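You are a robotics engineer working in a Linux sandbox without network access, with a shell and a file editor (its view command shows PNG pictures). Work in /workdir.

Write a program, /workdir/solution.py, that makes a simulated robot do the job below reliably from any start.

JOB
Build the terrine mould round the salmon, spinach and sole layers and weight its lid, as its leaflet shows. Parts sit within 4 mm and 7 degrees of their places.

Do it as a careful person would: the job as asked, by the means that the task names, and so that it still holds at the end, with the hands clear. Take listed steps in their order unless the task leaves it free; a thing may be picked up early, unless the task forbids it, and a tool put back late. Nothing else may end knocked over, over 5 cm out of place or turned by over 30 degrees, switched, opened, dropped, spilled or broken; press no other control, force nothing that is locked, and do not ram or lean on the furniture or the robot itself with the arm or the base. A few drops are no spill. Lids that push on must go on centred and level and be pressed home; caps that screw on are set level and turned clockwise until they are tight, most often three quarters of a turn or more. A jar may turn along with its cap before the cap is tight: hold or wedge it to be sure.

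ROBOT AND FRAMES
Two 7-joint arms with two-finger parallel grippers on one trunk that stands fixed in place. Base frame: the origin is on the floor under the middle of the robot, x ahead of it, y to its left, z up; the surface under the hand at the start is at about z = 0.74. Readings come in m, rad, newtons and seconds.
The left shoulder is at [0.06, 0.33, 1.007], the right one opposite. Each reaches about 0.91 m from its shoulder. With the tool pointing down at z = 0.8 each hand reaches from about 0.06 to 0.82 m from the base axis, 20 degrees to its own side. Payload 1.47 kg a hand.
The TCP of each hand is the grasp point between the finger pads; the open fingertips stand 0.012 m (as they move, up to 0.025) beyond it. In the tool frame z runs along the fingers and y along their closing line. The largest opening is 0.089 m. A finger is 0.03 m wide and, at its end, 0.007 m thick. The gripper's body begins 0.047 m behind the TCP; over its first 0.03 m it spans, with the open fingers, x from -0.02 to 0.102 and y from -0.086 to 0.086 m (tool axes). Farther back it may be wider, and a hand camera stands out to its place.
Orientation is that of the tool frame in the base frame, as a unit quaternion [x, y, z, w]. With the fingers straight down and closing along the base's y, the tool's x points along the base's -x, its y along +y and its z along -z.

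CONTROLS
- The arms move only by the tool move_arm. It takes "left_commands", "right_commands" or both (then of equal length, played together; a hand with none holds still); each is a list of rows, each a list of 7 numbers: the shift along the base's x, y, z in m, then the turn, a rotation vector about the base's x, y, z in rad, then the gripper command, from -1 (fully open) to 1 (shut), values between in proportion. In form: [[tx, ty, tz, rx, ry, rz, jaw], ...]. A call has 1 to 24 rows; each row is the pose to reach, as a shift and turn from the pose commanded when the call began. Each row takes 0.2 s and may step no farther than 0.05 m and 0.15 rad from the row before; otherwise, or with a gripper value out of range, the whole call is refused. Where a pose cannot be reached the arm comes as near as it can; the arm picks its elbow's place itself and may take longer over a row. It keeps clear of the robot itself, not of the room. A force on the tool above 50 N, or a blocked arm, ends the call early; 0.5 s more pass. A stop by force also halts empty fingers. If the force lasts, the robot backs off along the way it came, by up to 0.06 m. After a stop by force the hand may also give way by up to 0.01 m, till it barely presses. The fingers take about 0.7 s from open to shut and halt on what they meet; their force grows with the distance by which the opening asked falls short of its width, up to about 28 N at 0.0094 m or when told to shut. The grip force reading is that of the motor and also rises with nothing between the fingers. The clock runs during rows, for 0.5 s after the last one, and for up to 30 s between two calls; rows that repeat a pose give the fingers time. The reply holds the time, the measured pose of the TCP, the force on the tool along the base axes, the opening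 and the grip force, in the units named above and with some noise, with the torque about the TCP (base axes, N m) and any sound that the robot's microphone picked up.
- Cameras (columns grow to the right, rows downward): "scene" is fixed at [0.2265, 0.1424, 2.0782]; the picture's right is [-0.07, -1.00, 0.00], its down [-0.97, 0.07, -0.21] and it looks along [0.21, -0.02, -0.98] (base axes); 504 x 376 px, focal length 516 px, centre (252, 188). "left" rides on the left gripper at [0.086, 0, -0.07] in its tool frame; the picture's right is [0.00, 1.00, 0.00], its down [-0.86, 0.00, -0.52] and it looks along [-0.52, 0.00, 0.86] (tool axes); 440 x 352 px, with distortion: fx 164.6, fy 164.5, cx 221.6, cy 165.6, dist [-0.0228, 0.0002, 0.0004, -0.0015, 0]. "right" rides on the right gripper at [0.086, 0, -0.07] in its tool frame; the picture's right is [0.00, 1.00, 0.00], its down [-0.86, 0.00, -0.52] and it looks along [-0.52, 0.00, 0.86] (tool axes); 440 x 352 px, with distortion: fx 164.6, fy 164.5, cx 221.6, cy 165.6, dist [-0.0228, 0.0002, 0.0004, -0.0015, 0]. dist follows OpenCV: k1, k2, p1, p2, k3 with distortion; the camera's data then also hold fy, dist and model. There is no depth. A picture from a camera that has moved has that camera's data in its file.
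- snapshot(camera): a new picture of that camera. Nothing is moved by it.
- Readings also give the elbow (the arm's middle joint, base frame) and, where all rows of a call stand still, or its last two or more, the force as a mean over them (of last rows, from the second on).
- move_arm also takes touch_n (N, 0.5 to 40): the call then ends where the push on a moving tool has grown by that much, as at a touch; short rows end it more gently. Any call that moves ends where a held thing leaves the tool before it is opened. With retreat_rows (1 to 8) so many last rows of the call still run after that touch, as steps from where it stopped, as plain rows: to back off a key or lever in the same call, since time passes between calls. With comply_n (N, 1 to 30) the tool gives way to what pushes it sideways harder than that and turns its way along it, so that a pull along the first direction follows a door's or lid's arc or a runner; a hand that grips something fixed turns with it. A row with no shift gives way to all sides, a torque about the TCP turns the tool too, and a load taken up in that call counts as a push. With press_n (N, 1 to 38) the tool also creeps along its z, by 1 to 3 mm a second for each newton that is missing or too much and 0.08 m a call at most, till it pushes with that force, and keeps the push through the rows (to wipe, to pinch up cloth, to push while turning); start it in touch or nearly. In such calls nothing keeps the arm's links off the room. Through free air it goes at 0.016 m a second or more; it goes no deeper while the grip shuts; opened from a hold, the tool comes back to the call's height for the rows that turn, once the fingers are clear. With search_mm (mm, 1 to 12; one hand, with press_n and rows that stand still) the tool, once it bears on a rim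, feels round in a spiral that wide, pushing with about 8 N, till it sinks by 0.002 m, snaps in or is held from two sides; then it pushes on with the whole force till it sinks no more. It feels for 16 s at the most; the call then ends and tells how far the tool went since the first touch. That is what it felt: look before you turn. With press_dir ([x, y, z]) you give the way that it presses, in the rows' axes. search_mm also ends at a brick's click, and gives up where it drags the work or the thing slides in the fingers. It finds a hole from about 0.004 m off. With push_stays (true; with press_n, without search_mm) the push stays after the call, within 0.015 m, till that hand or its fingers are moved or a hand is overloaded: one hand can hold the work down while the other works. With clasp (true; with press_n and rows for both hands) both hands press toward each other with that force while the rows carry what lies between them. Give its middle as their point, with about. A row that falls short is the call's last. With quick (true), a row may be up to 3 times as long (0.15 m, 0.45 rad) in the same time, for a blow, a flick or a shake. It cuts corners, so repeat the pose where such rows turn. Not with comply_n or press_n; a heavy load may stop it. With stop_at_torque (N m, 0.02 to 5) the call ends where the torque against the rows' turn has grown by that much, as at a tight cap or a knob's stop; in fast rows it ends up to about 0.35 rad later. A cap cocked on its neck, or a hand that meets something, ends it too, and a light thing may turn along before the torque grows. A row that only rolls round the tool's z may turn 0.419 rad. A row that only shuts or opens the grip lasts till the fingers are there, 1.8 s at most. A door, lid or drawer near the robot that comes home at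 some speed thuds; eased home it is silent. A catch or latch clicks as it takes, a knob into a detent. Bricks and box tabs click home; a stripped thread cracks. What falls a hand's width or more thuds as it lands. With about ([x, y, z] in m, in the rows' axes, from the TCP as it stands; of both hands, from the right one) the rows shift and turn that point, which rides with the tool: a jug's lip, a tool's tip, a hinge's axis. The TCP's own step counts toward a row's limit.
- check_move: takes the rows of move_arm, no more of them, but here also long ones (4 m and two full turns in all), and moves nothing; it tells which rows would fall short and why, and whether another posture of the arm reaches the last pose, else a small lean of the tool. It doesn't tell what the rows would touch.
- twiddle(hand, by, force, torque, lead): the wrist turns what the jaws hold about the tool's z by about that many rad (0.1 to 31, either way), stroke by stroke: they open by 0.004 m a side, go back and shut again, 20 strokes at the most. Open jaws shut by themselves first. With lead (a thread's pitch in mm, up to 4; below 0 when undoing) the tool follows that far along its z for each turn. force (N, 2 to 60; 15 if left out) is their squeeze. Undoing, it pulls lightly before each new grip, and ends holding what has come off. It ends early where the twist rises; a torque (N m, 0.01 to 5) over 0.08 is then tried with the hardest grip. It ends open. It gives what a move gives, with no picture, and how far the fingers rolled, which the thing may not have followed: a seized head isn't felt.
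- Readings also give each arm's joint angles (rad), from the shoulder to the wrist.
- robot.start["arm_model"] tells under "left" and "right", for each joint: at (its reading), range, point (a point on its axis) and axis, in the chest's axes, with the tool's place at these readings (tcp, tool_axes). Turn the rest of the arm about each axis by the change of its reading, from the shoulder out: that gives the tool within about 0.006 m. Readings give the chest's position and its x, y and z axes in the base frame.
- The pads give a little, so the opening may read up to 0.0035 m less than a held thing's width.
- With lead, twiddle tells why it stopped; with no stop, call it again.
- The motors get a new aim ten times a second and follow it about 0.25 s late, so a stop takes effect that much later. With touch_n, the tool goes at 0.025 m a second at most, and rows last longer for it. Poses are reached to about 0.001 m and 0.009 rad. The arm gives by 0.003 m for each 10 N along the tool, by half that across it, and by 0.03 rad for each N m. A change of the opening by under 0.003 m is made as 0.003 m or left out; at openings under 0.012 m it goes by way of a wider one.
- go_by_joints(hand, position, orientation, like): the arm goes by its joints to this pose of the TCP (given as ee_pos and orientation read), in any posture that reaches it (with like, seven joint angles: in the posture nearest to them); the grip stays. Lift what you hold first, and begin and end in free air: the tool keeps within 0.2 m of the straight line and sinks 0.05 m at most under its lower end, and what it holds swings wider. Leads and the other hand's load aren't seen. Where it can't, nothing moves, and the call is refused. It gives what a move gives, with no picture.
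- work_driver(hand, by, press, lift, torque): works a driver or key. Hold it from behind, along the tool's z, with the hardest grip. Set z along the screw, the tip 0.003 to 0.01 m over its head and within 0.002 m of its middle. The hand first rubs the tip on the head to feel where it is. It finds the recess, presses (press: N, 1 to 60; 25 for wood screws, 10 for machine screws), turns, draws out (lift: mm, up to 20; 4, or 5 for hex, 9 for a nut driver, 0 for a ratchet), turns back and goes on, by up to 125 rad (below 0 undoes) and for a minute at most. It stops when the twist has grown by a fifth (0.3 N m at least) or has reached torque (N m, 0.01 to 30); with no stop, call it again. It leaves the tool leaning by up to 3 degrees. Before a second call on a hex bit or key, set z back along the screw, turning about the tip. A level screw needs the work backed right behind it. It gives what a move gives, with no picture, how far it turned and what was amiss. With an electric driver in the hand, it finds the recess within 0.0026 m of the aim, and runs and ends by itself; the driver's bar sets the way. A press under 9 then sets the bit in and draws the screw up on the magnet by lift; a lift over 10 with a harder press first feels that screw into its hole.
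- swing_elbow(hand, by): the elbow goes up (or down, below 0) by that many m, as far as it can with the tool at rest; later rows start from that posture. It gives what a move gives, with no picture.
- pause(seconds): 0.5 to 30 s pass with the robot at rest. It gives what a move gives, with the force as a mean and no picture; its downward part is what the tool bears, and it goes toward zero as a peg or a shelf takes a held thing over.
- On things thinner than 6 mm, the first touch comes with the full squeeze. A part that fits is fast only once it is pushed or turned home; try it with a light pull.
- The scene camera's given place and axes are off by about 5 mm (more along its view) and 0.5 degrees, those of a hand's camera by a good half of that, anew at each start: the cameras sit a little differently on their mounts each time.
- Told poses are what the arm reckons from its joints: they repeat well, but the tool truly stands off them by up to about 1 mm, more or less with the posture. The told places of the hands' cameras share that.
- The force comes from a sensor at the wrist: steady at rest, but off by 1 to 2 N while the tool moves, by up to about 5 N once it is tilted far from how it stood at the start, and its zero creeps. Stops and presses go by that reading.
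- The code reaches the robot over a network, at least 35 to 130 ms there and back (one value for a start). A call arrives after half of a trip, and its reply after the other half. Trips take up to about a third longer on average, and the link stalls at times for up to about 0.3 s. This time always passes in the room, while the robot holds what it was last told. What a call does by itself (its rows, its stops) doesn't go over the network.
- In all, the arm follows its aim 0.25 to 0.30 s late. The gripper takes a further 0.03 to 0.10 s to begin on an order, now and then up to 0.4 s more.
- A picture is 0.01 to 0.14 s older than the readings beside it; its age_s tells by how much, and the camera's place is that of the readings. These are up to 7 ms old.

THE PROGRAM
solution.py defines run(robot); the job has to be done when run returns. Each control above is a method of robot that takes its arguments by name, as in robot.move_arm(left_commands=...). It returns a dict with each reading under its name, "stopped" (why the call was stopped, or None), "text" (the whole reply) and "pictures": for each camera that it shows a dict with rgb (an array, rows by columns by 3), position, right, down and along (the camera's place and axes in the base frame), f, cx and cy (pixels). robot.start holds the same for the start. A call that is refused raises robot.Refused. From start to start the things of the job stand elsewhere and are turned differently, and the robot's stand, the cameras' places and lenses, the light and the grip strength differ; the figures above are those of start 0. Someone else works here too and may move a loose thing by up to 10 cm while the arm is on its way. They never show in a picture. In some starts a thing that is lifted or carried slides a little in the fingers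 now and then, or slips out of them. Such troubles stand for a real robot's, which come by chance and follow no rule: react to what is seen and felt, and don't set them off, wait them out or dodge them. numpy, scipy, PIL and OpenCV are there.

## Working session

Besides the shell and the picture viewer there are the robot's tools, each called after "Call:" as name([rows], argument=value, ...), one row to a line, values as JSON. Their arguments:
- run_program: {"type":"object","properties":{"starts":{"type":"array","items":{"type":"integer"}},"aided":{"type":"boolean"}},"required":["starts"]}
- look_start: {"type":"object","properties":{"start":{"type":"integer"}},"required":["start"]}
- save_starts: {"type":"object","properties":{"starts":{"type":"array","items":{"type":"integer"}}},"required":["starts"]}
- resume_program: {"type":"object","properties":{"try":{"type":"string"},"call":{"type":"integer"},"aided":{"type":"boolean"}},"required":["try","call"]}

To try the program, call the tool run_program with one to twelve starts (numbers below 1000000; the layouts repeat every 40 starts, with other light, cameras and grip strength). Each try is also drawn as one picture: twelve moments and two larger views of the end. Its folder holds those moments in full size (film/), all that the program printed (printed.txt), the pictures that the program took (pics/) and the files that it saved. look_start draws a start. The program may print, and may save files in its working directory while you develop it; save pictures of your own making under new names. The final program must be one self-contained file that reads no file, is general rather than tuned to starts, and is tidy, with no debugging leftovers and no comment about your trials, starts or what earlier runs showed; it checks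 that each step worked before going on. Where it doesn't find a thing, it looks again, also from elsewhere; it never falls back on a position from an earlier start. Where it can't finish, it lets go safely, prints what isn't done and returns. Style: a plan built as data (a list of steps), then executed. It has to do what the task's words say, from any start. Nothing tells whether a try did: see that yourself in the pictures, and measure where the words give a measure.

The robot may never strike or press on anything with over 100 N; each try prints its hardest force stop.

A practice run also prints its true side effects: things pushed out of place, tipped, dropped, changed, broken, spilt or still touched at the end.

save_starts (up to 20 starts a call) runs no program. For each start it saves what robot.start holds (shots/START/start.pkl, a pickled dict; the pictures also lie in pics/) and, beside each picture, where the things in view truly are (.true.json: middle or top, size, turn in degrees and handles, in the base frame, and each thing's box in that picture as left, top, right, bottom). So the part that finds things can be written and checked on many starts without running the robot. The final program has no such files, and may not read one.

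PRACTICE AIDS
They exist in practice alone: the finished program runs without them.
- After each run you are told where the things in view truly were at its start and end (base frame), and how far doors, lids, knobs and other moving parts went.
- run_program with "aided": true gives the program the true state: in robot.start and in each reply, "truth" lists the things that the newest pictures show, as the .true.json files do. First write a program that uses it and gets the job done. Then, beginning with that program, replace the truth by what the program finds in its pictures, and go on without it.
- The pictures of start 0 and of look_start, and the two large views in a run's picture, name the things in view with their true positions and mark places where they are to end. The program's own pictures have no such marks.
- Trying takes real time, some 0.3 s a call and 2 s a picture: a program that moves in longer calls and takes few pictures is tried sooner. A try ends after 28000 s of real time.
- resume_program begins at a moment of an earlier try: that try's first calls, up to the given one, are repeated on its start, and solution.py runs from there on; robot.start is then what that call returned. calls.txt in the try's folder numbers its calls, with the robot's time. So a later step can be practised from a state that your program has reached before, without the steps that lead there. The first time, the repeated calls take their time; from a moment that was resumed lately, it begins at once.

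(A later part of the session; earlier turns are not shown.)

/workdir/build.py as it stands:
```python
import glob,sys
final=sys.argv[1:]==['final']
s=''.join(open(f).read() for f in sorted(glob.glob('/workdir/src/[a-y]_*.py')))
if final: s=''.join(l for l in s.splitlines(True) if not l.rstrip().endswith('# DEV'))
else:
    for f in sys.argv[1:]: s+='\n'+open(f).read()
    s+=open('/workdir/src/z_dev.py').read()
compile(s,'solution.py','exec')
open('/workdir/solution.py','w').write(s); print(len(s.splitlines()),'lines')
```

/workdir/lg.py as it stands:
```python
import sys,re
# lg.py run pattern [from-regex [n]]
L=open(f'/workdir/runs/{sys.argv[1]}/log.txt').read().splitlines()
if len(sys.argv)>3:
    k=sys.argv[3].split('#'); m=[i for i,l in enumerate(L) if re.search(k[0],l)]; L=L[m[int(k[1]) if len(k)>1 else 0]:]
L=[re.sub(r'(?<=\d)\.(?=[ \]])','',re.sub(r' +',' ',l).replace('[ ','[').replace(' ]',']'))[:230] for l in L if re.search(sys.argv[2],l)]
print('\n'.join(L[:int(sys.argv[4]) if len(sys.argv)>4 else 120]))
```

View /workdir/v/a.png

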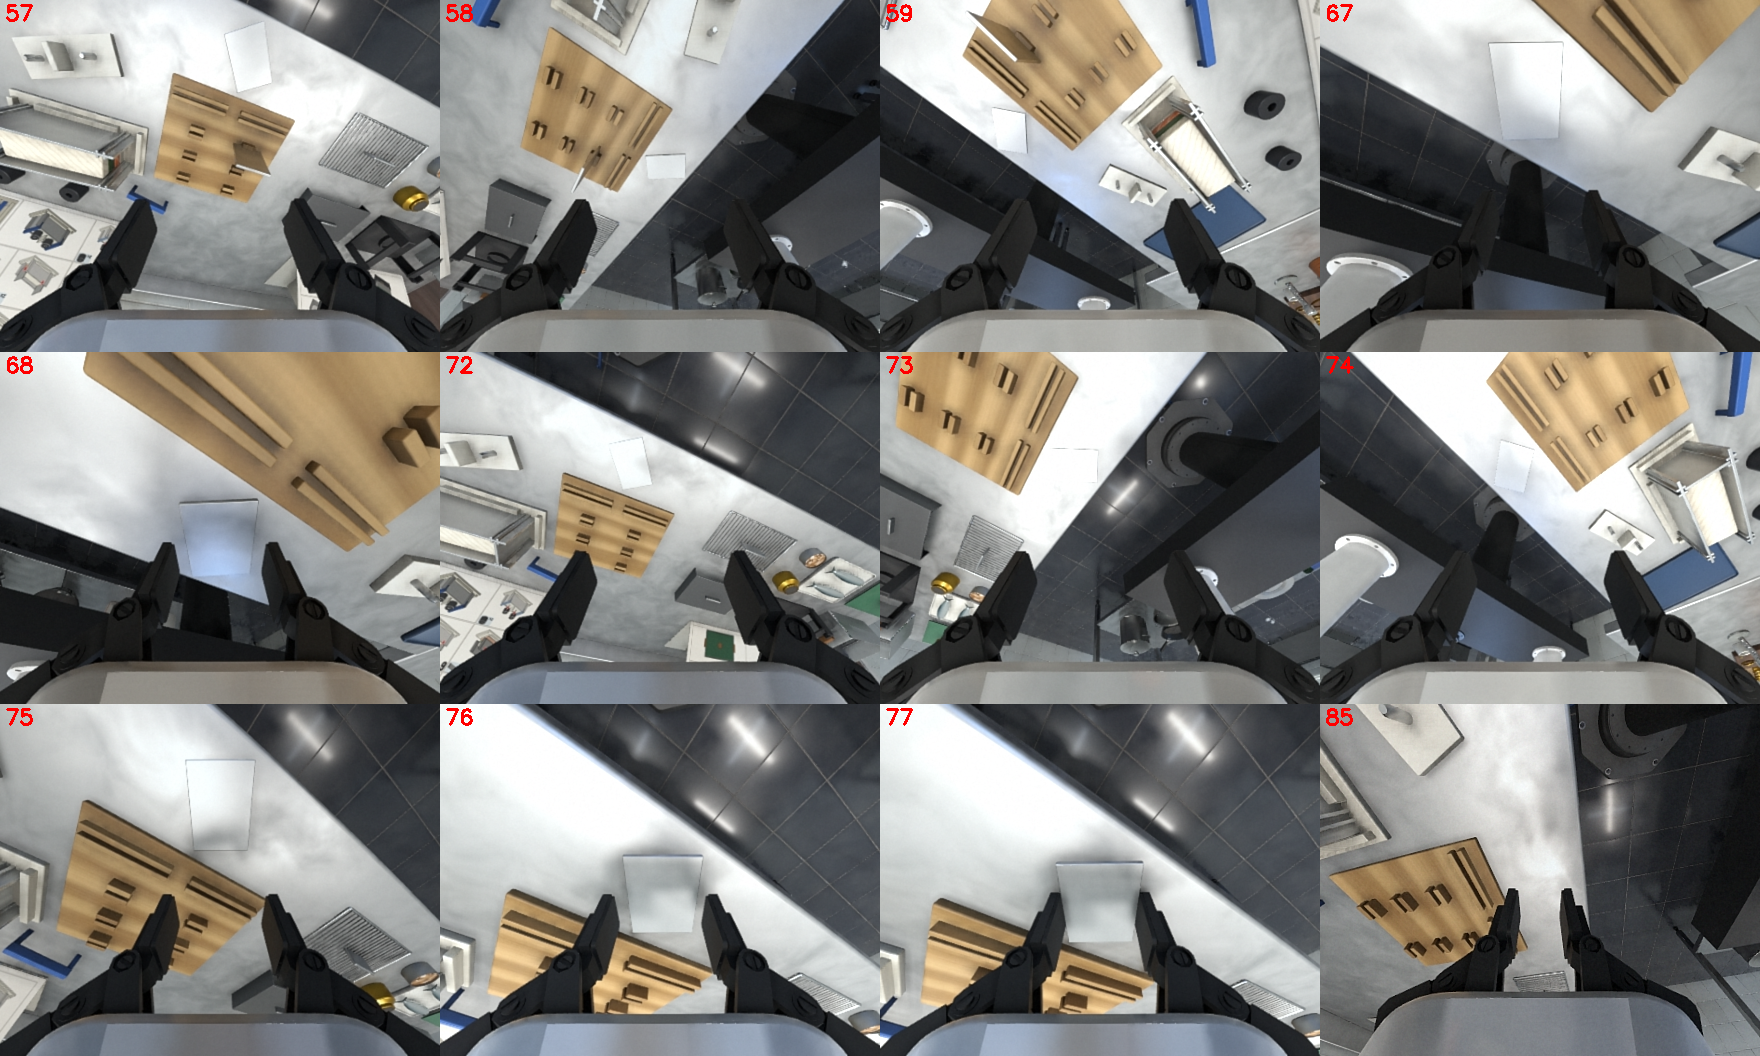

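```bash
cd /workdir && cat > mv.py <<'E'
import pickle,cv2,numpy as np,sys
vs,_=pickle.load(open(f'/workdir/runs/{sys.argv[1]}/rec.pkl','rb'))
ims=[]
for i in map(int,sys.argv[2:]):
    im=vs[i]['picture']['rgb'][:300,:,::-1].copy()
    cv2.putText(im,str(i),(5,20),0,.7,(0,0,255),2); ims.append(im)
while len(ims)%4: ims.append(ims[0]*0)
cv2.imwrite('/workdir/v/a.png',np.vstack([np.hstack(ims[k:k+4]) for k in range(0,len(ims),4)]))
E
python3 mv.py 021_start37 0 44 49 50 51 54 55 56; python3 lg.py 021_start37 '.' 'CHOOSE end' 30 | cut -c1-170
```

```text
CHOOSE end wall [571.4 220.3 747.7] [74.5 0 8] left cost 0.9 tilt 0 depth 23 lean 0.0 at [0 0 74]
 move l 2 [573.1 37.3 879.1] err [0.2 -0.2 0.1] [-1 0 2] F [0 0 -0.6] w 23.9/0.0 t 330.6 
 move l 4 [573.1 37.3 944.9] err [-0 0.1 0.3] [-1 0 0] F [0.1 0 -0.5] w 23.9/0.1 t 332.0 
 joints l [571.3 164 945] err [-0.5 0.4 0.5] q [0.3 0.2 -0 1.8 0 1.1 1.9] t 334.2 
 move l 3 [571.3 164 883.3] err [0.2 -0.1 -1.2] [0 1 0] F [0 -0.3 -0.7] w 23.9/0.0 t 335.4 
 off [0 0.1 -0.6] [0 -1 -1]
 look 51 fit# 87
sight end wall [570.7 220.9 747.7] [-0.7 0.6 -0] [-0.1 -0 -16.8] 0.6
 move l 3 [570.7 221.1 883.3] err [0 0.2 0.5] [1 -1 0] F [0.2 0.3 -0.8] w 23.9/0.1 t 336.8 
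 move l 4 [570.6 221.2 852.3] err [-0 -0 0.1] [3 1 0] F [0.1 -0.2 -0.6] w 23.9/0.0 t 338.2 
 off [-0.2 -0.1 -0] [1 -1 -1]
 look 52 fit# 89
sight end wall [571.3 220.7 747.8] [0.6 -0.2 0] [0.1 1.6 27.7] 0.77
 move l 10 [571.3 220.9 826.3] err [0.1 0.1 -0.3] [-2 6 -2] F [0 0.1 -0.6] w 23.9/0.0 t 341.1 
 move l 3 [571.3 220.9 823.3] err [-0.1 -0 0.4] [-2 6 -2] F [0.3 0 -0.3] w 23.9/0.1 t 342.3 
 move l 2 [571.3 220.9 823.3] err [-0 -0 0.4] [-3 5 -2] F [0.5 0.3 -0.2] w 3.9/21.1 t 343.7 
 off [-0.1 -0.1 0.1] [-4 4 -3]
 look 53 fit# 91
slip [-0.1 0.1 -0.1] [4 3.5 2.9] w 3.9/21.1
 move l 4 [571.2 220.8 843.4] err [0 0.7 0.3] [0 2 0] F [0.4 -0.1 -1.4] w 3.9/20.2 t 345.2 
 move l 6 [571.2 220.8 926.6] err [0.3 0.9 0.2] [1 3 0] F [0.3 0.2 -0.9] w 3.9/20.8 t 347.0 
 move l 5 [566.7 206.8 926.6] err [-0.1 0.5 -0.2] [4 -3 2] F [0.2 -0.2 -0.5] w 3.9/20.6 t 348.7 
 move l 2 [566.7 206.8 926.6] err [-0.1 0.4 -0.2] [5 -5 1] F [0.3 -0.2 -0.3] w 17.9/0.0 t 349.9 heard: thud, thud
 move l 3 [566.7 206.8 956.6] err [-0.1 0.2 0.3] [5 -5 1] F [0.1 -0.5 -0.6] w 17.9/0.1 t 351.1 
INJECTED end wall
TROUBLE dev drop
 move l 2 [566.7 206.8 956.6] err [-0.1 0.1 -0] [5 -5 1] F [0.2 -0.5 -0.4] w 17.9/0.1 t 352.1 
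 move l 5 [577.6 206.7 979.1] err [-0.2 0.1 0.2] [5 -5 1] F [0.2 -0.3 -0.6] w 17.9/0.0 t 353.7 
 move l 3 [592.8 206.7 1010.6] err [0.2 0.1 0.1] [4 -6 2] F [0 0.2 -0.2] w 17.9/0.1 t 354.9 
 move l 2 [592.8 206.7 1010.6] err [0.1 0.1 0] [4 -3 2] F [0.1 0.3 -0.4] w 88.9/0.1 t 356.6 
```

View /workdir/v/a.png

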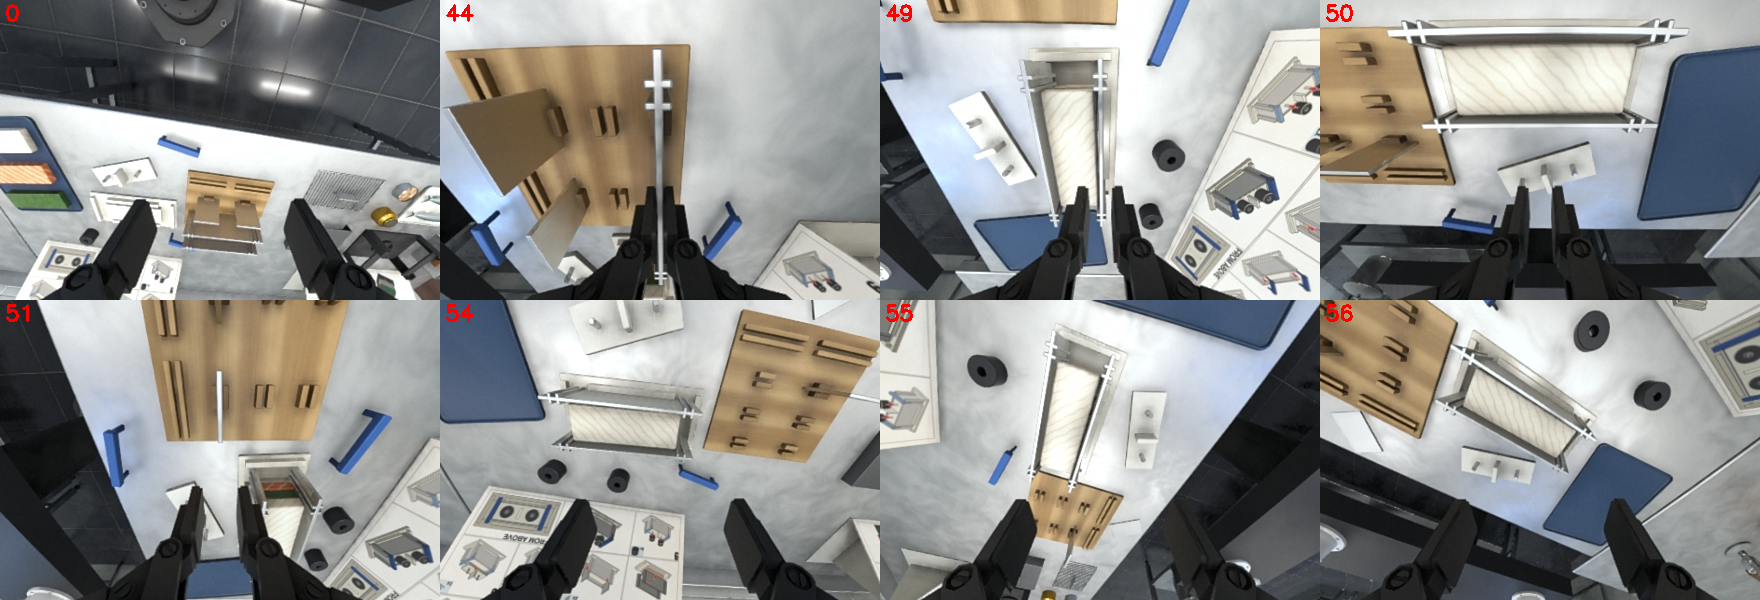

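```bash
cd /workdir && python3 lg.py 021_start28 'CHOOSE|TROUBLE|INJECT|^locate|INSPECT|look|heard' 'CHOOSE end' 90 | cut -c1-190 | awk '/look/{printf "%s ",$2; next}{print}' | head -40; cat t5.py
```

```text
CHOOSE end wall [443.1 292.4 748] [-74.5 0 8] left cost 1.0 tilt 0 depth 23 lean 0.0 at [0 0 74]
51 52 53  move l 2 [454.6 233.9 920.6] err [0 0.4 0.4] [3 -4 -3] F [0.6 -0.3 -0.4] w 17.9/0.1 t 323.8 heard: thud
 move l 3 [454.6 233.9 950.6] err [-0.2 0.1 0.3] [3 -4 -3] F [0.7 -0.6 -0.5] w 17.9/0.0 t 324.9 heard: thud, thud
INJECTED end wall
TROUBLE dev drop
54 55 56 57 58 59 locate end wall [361.4 242.8 752.1] tilt 102 -80 0.62
CHOOSE end wall [443.8 202.4 748.6] [74.5 0 8] left cost 1.0 tilt 0 depth 23 lean 0.0 at [0 0 74]
60 61 62 63 64 65 66 INSPECT end wall 0.94 [0.1 -1.2 -0.5 6.4] 0.0 1.04/0.92
CHOOSE end wall [397 249.2 760] [-74.5 0 8] left cost 3.6 tilt 0 depth 7 lean 0.0 at [0 2 37]
CHOOSE end wall [397 249.2 760] [-74.5 0 8] right cost 1.0 tilt 0 depth 23 lean 0.0 at [0 0 74]
67 68 69 70 71 72 TROUBLE the end wall has slid to the fingertips
73 74 75 76 77 78 locate end wall [354.2 241.1 781.9] tilt 13 179 0.49
CHOOSE end wall [362.5 241.1 745.9] [-74.5 0 8] left cost 1.3 tilt -5 depth 23 lean 0.0 at [0 0 74]
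79 80 81 82 83 TROUBLE the end wall sticks
84 85 86 87 88 89 locate end wall [353.3 241.1 782.2] tilt 13 178 0.5
90 91 92 93 94 95 locate end wall [348.9 239 781.4] tilt 4 9 0.44
96 97 98 locate end wall [353.6 241 782.5] tilt 13 178 0.5
CHOOSE end wall [361.6 241.1 746.1] [-74.5 0 8] left cost 1.3 tilt -5 depth 23 lean 0.0 at [0 0 74]
99 100 101 102 103 104 105 INSPECT end wall 0.91 [0.7 -1.1 1.5 2.9] -2.0 1.16/0.70
CHOOSE clamp [341.5 225.4 740.9] [74.5 0 60] left cost 0.2 tilt 0 depth 21 lean 0 at [0 0 34]
106 TROUBLE the clamp is not where it was
107 108 109 110 111 112 locate clamp [217.9 213.7 764.4] tilt 90 90 0.11
113 114 115 116 117 118 from dev import *
import tab
class R: pass
def mk(i):
    r=R(); r.start=pickle.load(open(f'shots/{i}/start.pkl','rb')); return [Arm(r,'left'),Arm(r,'right')]
def layout(i):
    T=load7(i)[2] if i in L7 else tab.things(i)
    out=[]
    for t in T:
        if t['name'] in KN:
            p=true_pose(t)
            if t['tilt']>50: p=level(*p[:2,3],746,np.radians(-152+90))@frame(turn=(math.pi/2,0,0))@level(z=-17)
            if t['tilt']==6: p=raised(p,4)
            out.append(Thing(KN[t['name']],p))
    return out
def desc(g):
    return f"{g.arm.name[0]}{np.degrees(np.arcsin((inverse(g.hold.face)@g.tool)[2,0])):.0f}"+(f"o{g.hold.face[0,3]:.0f}" if g.hold.face[0,3] else '')+(f"L{g.hold.lean}" if g.hold.lean else '')+(f"({g.cost:.0f})" if g.cost>5 else '')
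def one(i):
    arms=mk(i); things=layout(i); base=[t for t in things if t.kind is BASE][0]; t0=time.time(); line=f'{i:2d} '
    for st in PLAN:
        ts=[t for t in things if t.kind is st.kind]
        if len(ts)<len(st.places): line+='? |'; continue
        res=[]
        for perm in itertools.permutations(st.places):
            gs=[choose_grips(arms,t,[o for o in things if o is not t],base.pose@p,max(st.entries,default=0)+14) for t,p in zip(ts,perm)]
            res.append((sum(effort(g) for g in gs),gs,perm))
        _,gs,perm=min(res,key=lambda r:r[0])
        for t,g,p in zip(ts,gs,perm):
            line+=('>'.join(map(desc,g)) or 'NONE')+' '
            t.pose=base.pose@p
        line+='|'
    return line.replace('-0 ','0 ')+' %.0f'%(time.time()-t0)
if __name__=='__main__':
    from multiprocessing import Pool
    for l in Pool(2).imap(one,list(map(int,sys.argv[1:])) or range(40)): print(l,flush=True)
```

```bash
cd /workdir && python3 mv.py 021_start28 57 58 67 68 76 77 79 80 87 99 105 106; (OMP_NUM_THREADS=1 python3 t5.py > o1 2>&1 &)
```

```text
(no output)
```

View /workdir/v/a.png

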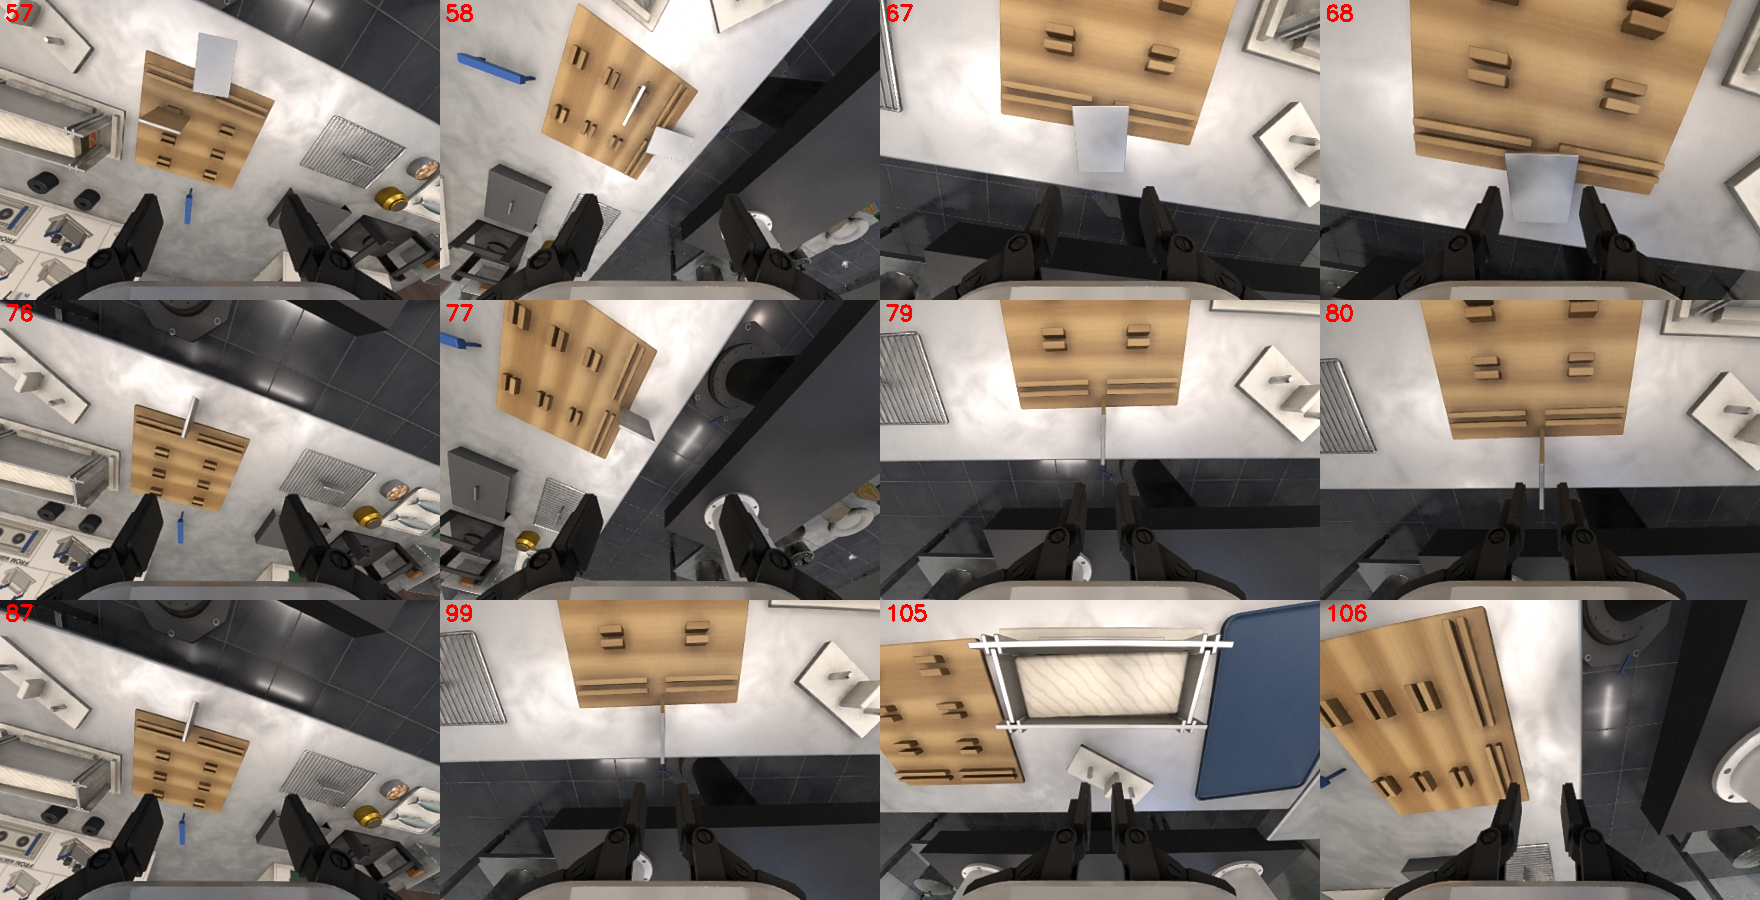

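```bash
cd /workdir && sleep 240; cat o1
```

```text
 0 l0 |r-10 |l0 |l0 l0 |l0 l0 |l0 l15 |l0 |l5 l15 | 28
 1 r-5 |r0 |r0 |r0 l-5 |r0 r0 |r0 l0 |r0 |l5 r10 | 17
 2 r0 |r0 |r0 |r10 r15 |l-5 r55(11) |l-25 r45(9) |r15 |r15 r-5 | 13
 3 l0 |r0 |l0 |l0 l0 |l0 l0 |l-10 l0 |l0 |l5 r5 | 20
 4 r0 |r0 |r0 |r25 l-10 |l-5 r5 |r0 r0 |l25 |r-15 r0 | 14
 5 r0 |r-5 |r0 |l0 l0 |l0 l0 |l5 l0 |l0 |l10 r10 | 30
 6 r0 |r0 |r0 |l0 l0 |l0 l0 |l0 r0 |l0 |l0 r0 | 14
 7 r0 |r0 |r0 |r10 l-10 |l-5 r0 |r0 r0 |r0 |r5 r15 | 11
 8 r0 |r-5 |r0 |l0 l0 |l0 l-5 |r0 l5L0.08(7) |l0 |r20 r0 | 17
 9 r0 |r0 |l0 |l0 l0 |l0 l0 |l0 l0 |r0 |l15 r-5 | 26
10 l0 |l-10 |l0 |l0 l0 |l0 l0 |l0 l0 |l0 |l5 l20 | 28
11 r0 |r0 |r0 |r0 l0 |r0 l0 |r0 l0 |l0 |r10 l-5 | 19
12 r0 |r5 |r0 |r15 l5 |l0 r0 |l0 r15 |r0 |r20 r15 | 14
13 r0 |r0 |r0 |l-5 l0 |l0 r5 |l-5 r0 |l0 |l15 r-5 | 15
14 r0 |r0 |r0 |l0 l0 |l0 r15 |l15 r15 |l0 |l0 r-5 | 20
15 r0 |r-5 |r0 |l-5 l0 |l0 l0 |l0 l15 |l0 |l15 l0 | 17
16 r0 |r0 |r0 |l-25 l-5 |l0 r0 |l0 r0 |r0 |r0 r15 | 17
17 l0 |r-5 |l0 |l0 l0 |l0 l0 |l0 l0 |r0 |l10(5) l10 | 44
18 r0 |r0 |l0 |l0 l0 |l0 l0 |l0 l0 |l0 |r15 l15 | 21
19 r0 |r5 |l0 |l0 l0 |l0 l0 |l0 l0 |l0 |l15 r5 | 21
20 r0 |r0 |r0 |l-15 l0 |l-15 l0 |l0 r0 |l-5 |l15 l25 | 13
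21 r-5 |r5 |r-10 |r50o25(13) l0 |l5 l5 |l0 r0 |l0 |l20(6) r35 | 12
22 r0 |r0 |r0 |l0 l0 |l0 l0 |l0 l-10 |l0 |l15 r-5 | 15
23 l0 |l0 |l0 |l0 l0 |l0 l0 |r0 l0 |l0 |l5 l15 | 23
24 r0 |r-5 |r-5 |l-5 l0 |l-5 l0 |l0 r0 |r0 |r25 l15 | 12
```

```bash
cd /workdir && sleep 150; tail -n +26 o1; python3 build.py; grep -c INJECTED solution.py
```

```text
25 r0 |r0 |r0 |l-15 l0 |l-10 l0 |r0 l0 |l0 |l10 l20 | 16
26 r10 |r-10 |r-10 |l-20 l0 |l-15 l0 |r0 l0 |r-10 |l10 l15 | 13
27 l0 |r0 |l0 |l0 l0 |l0 l0 |l0 l0 |l0 |l0 l15 | 24
28 l0 |r-5 |l0 |l0 l0 |l0 l0 |l-20 l0 |r0 |l0 r0 | 17
29 r0 |r0 |r0 |l0 l0 |l0 l0 |l0 l10 |l0 |r5 l15 | 32
30 r0 |r0 |r0 |l-15 l0 |l-15 l0 |l10>r0 l25 |r0 |r10 r0 | 50
31 r0 |r10 |r0 |l0 l0 |l0 r0 |l0 r0 |l0 |l10 r20 | 19
32 r0 |r0 |r0 |l0 l0 |r0 l0 |r0 r0 |l0 |r15 l-10 | 22
33 r0 |r0 |r0 |r10 l20 |r10 r0 |l0 r0 |r0 |l-15 r15 | 13
34 r0 |r5 |l0 |l0 l0 |l0 l0 |l0 l0 |r0 |l20 l5 | 24
35 r0 |r5 |r5 |l0 l0 |r0 l0 |r0 l0 |l0 |r0 l-5 | 20
36 r0 |r-5 |r-15 |l0 l0 |l-5 l0 |r0 l0 |l0 |l20 r10 | 17
37 r0 |r0 |r0 |l0 l0 |l-5 l0 |r0 l5 |l0 |r15 l20 | 14
38 r-5 |r0 |r0 |l0 l0 |r0 l0 |l0 r0 |l0 |r5 r5 | 15
39 r0 |r0 |r0 |r40(6) l-20 |l-10 r10 |r0 r0 |r0 |r15(6) r0 | 15
1286 lines
0
```

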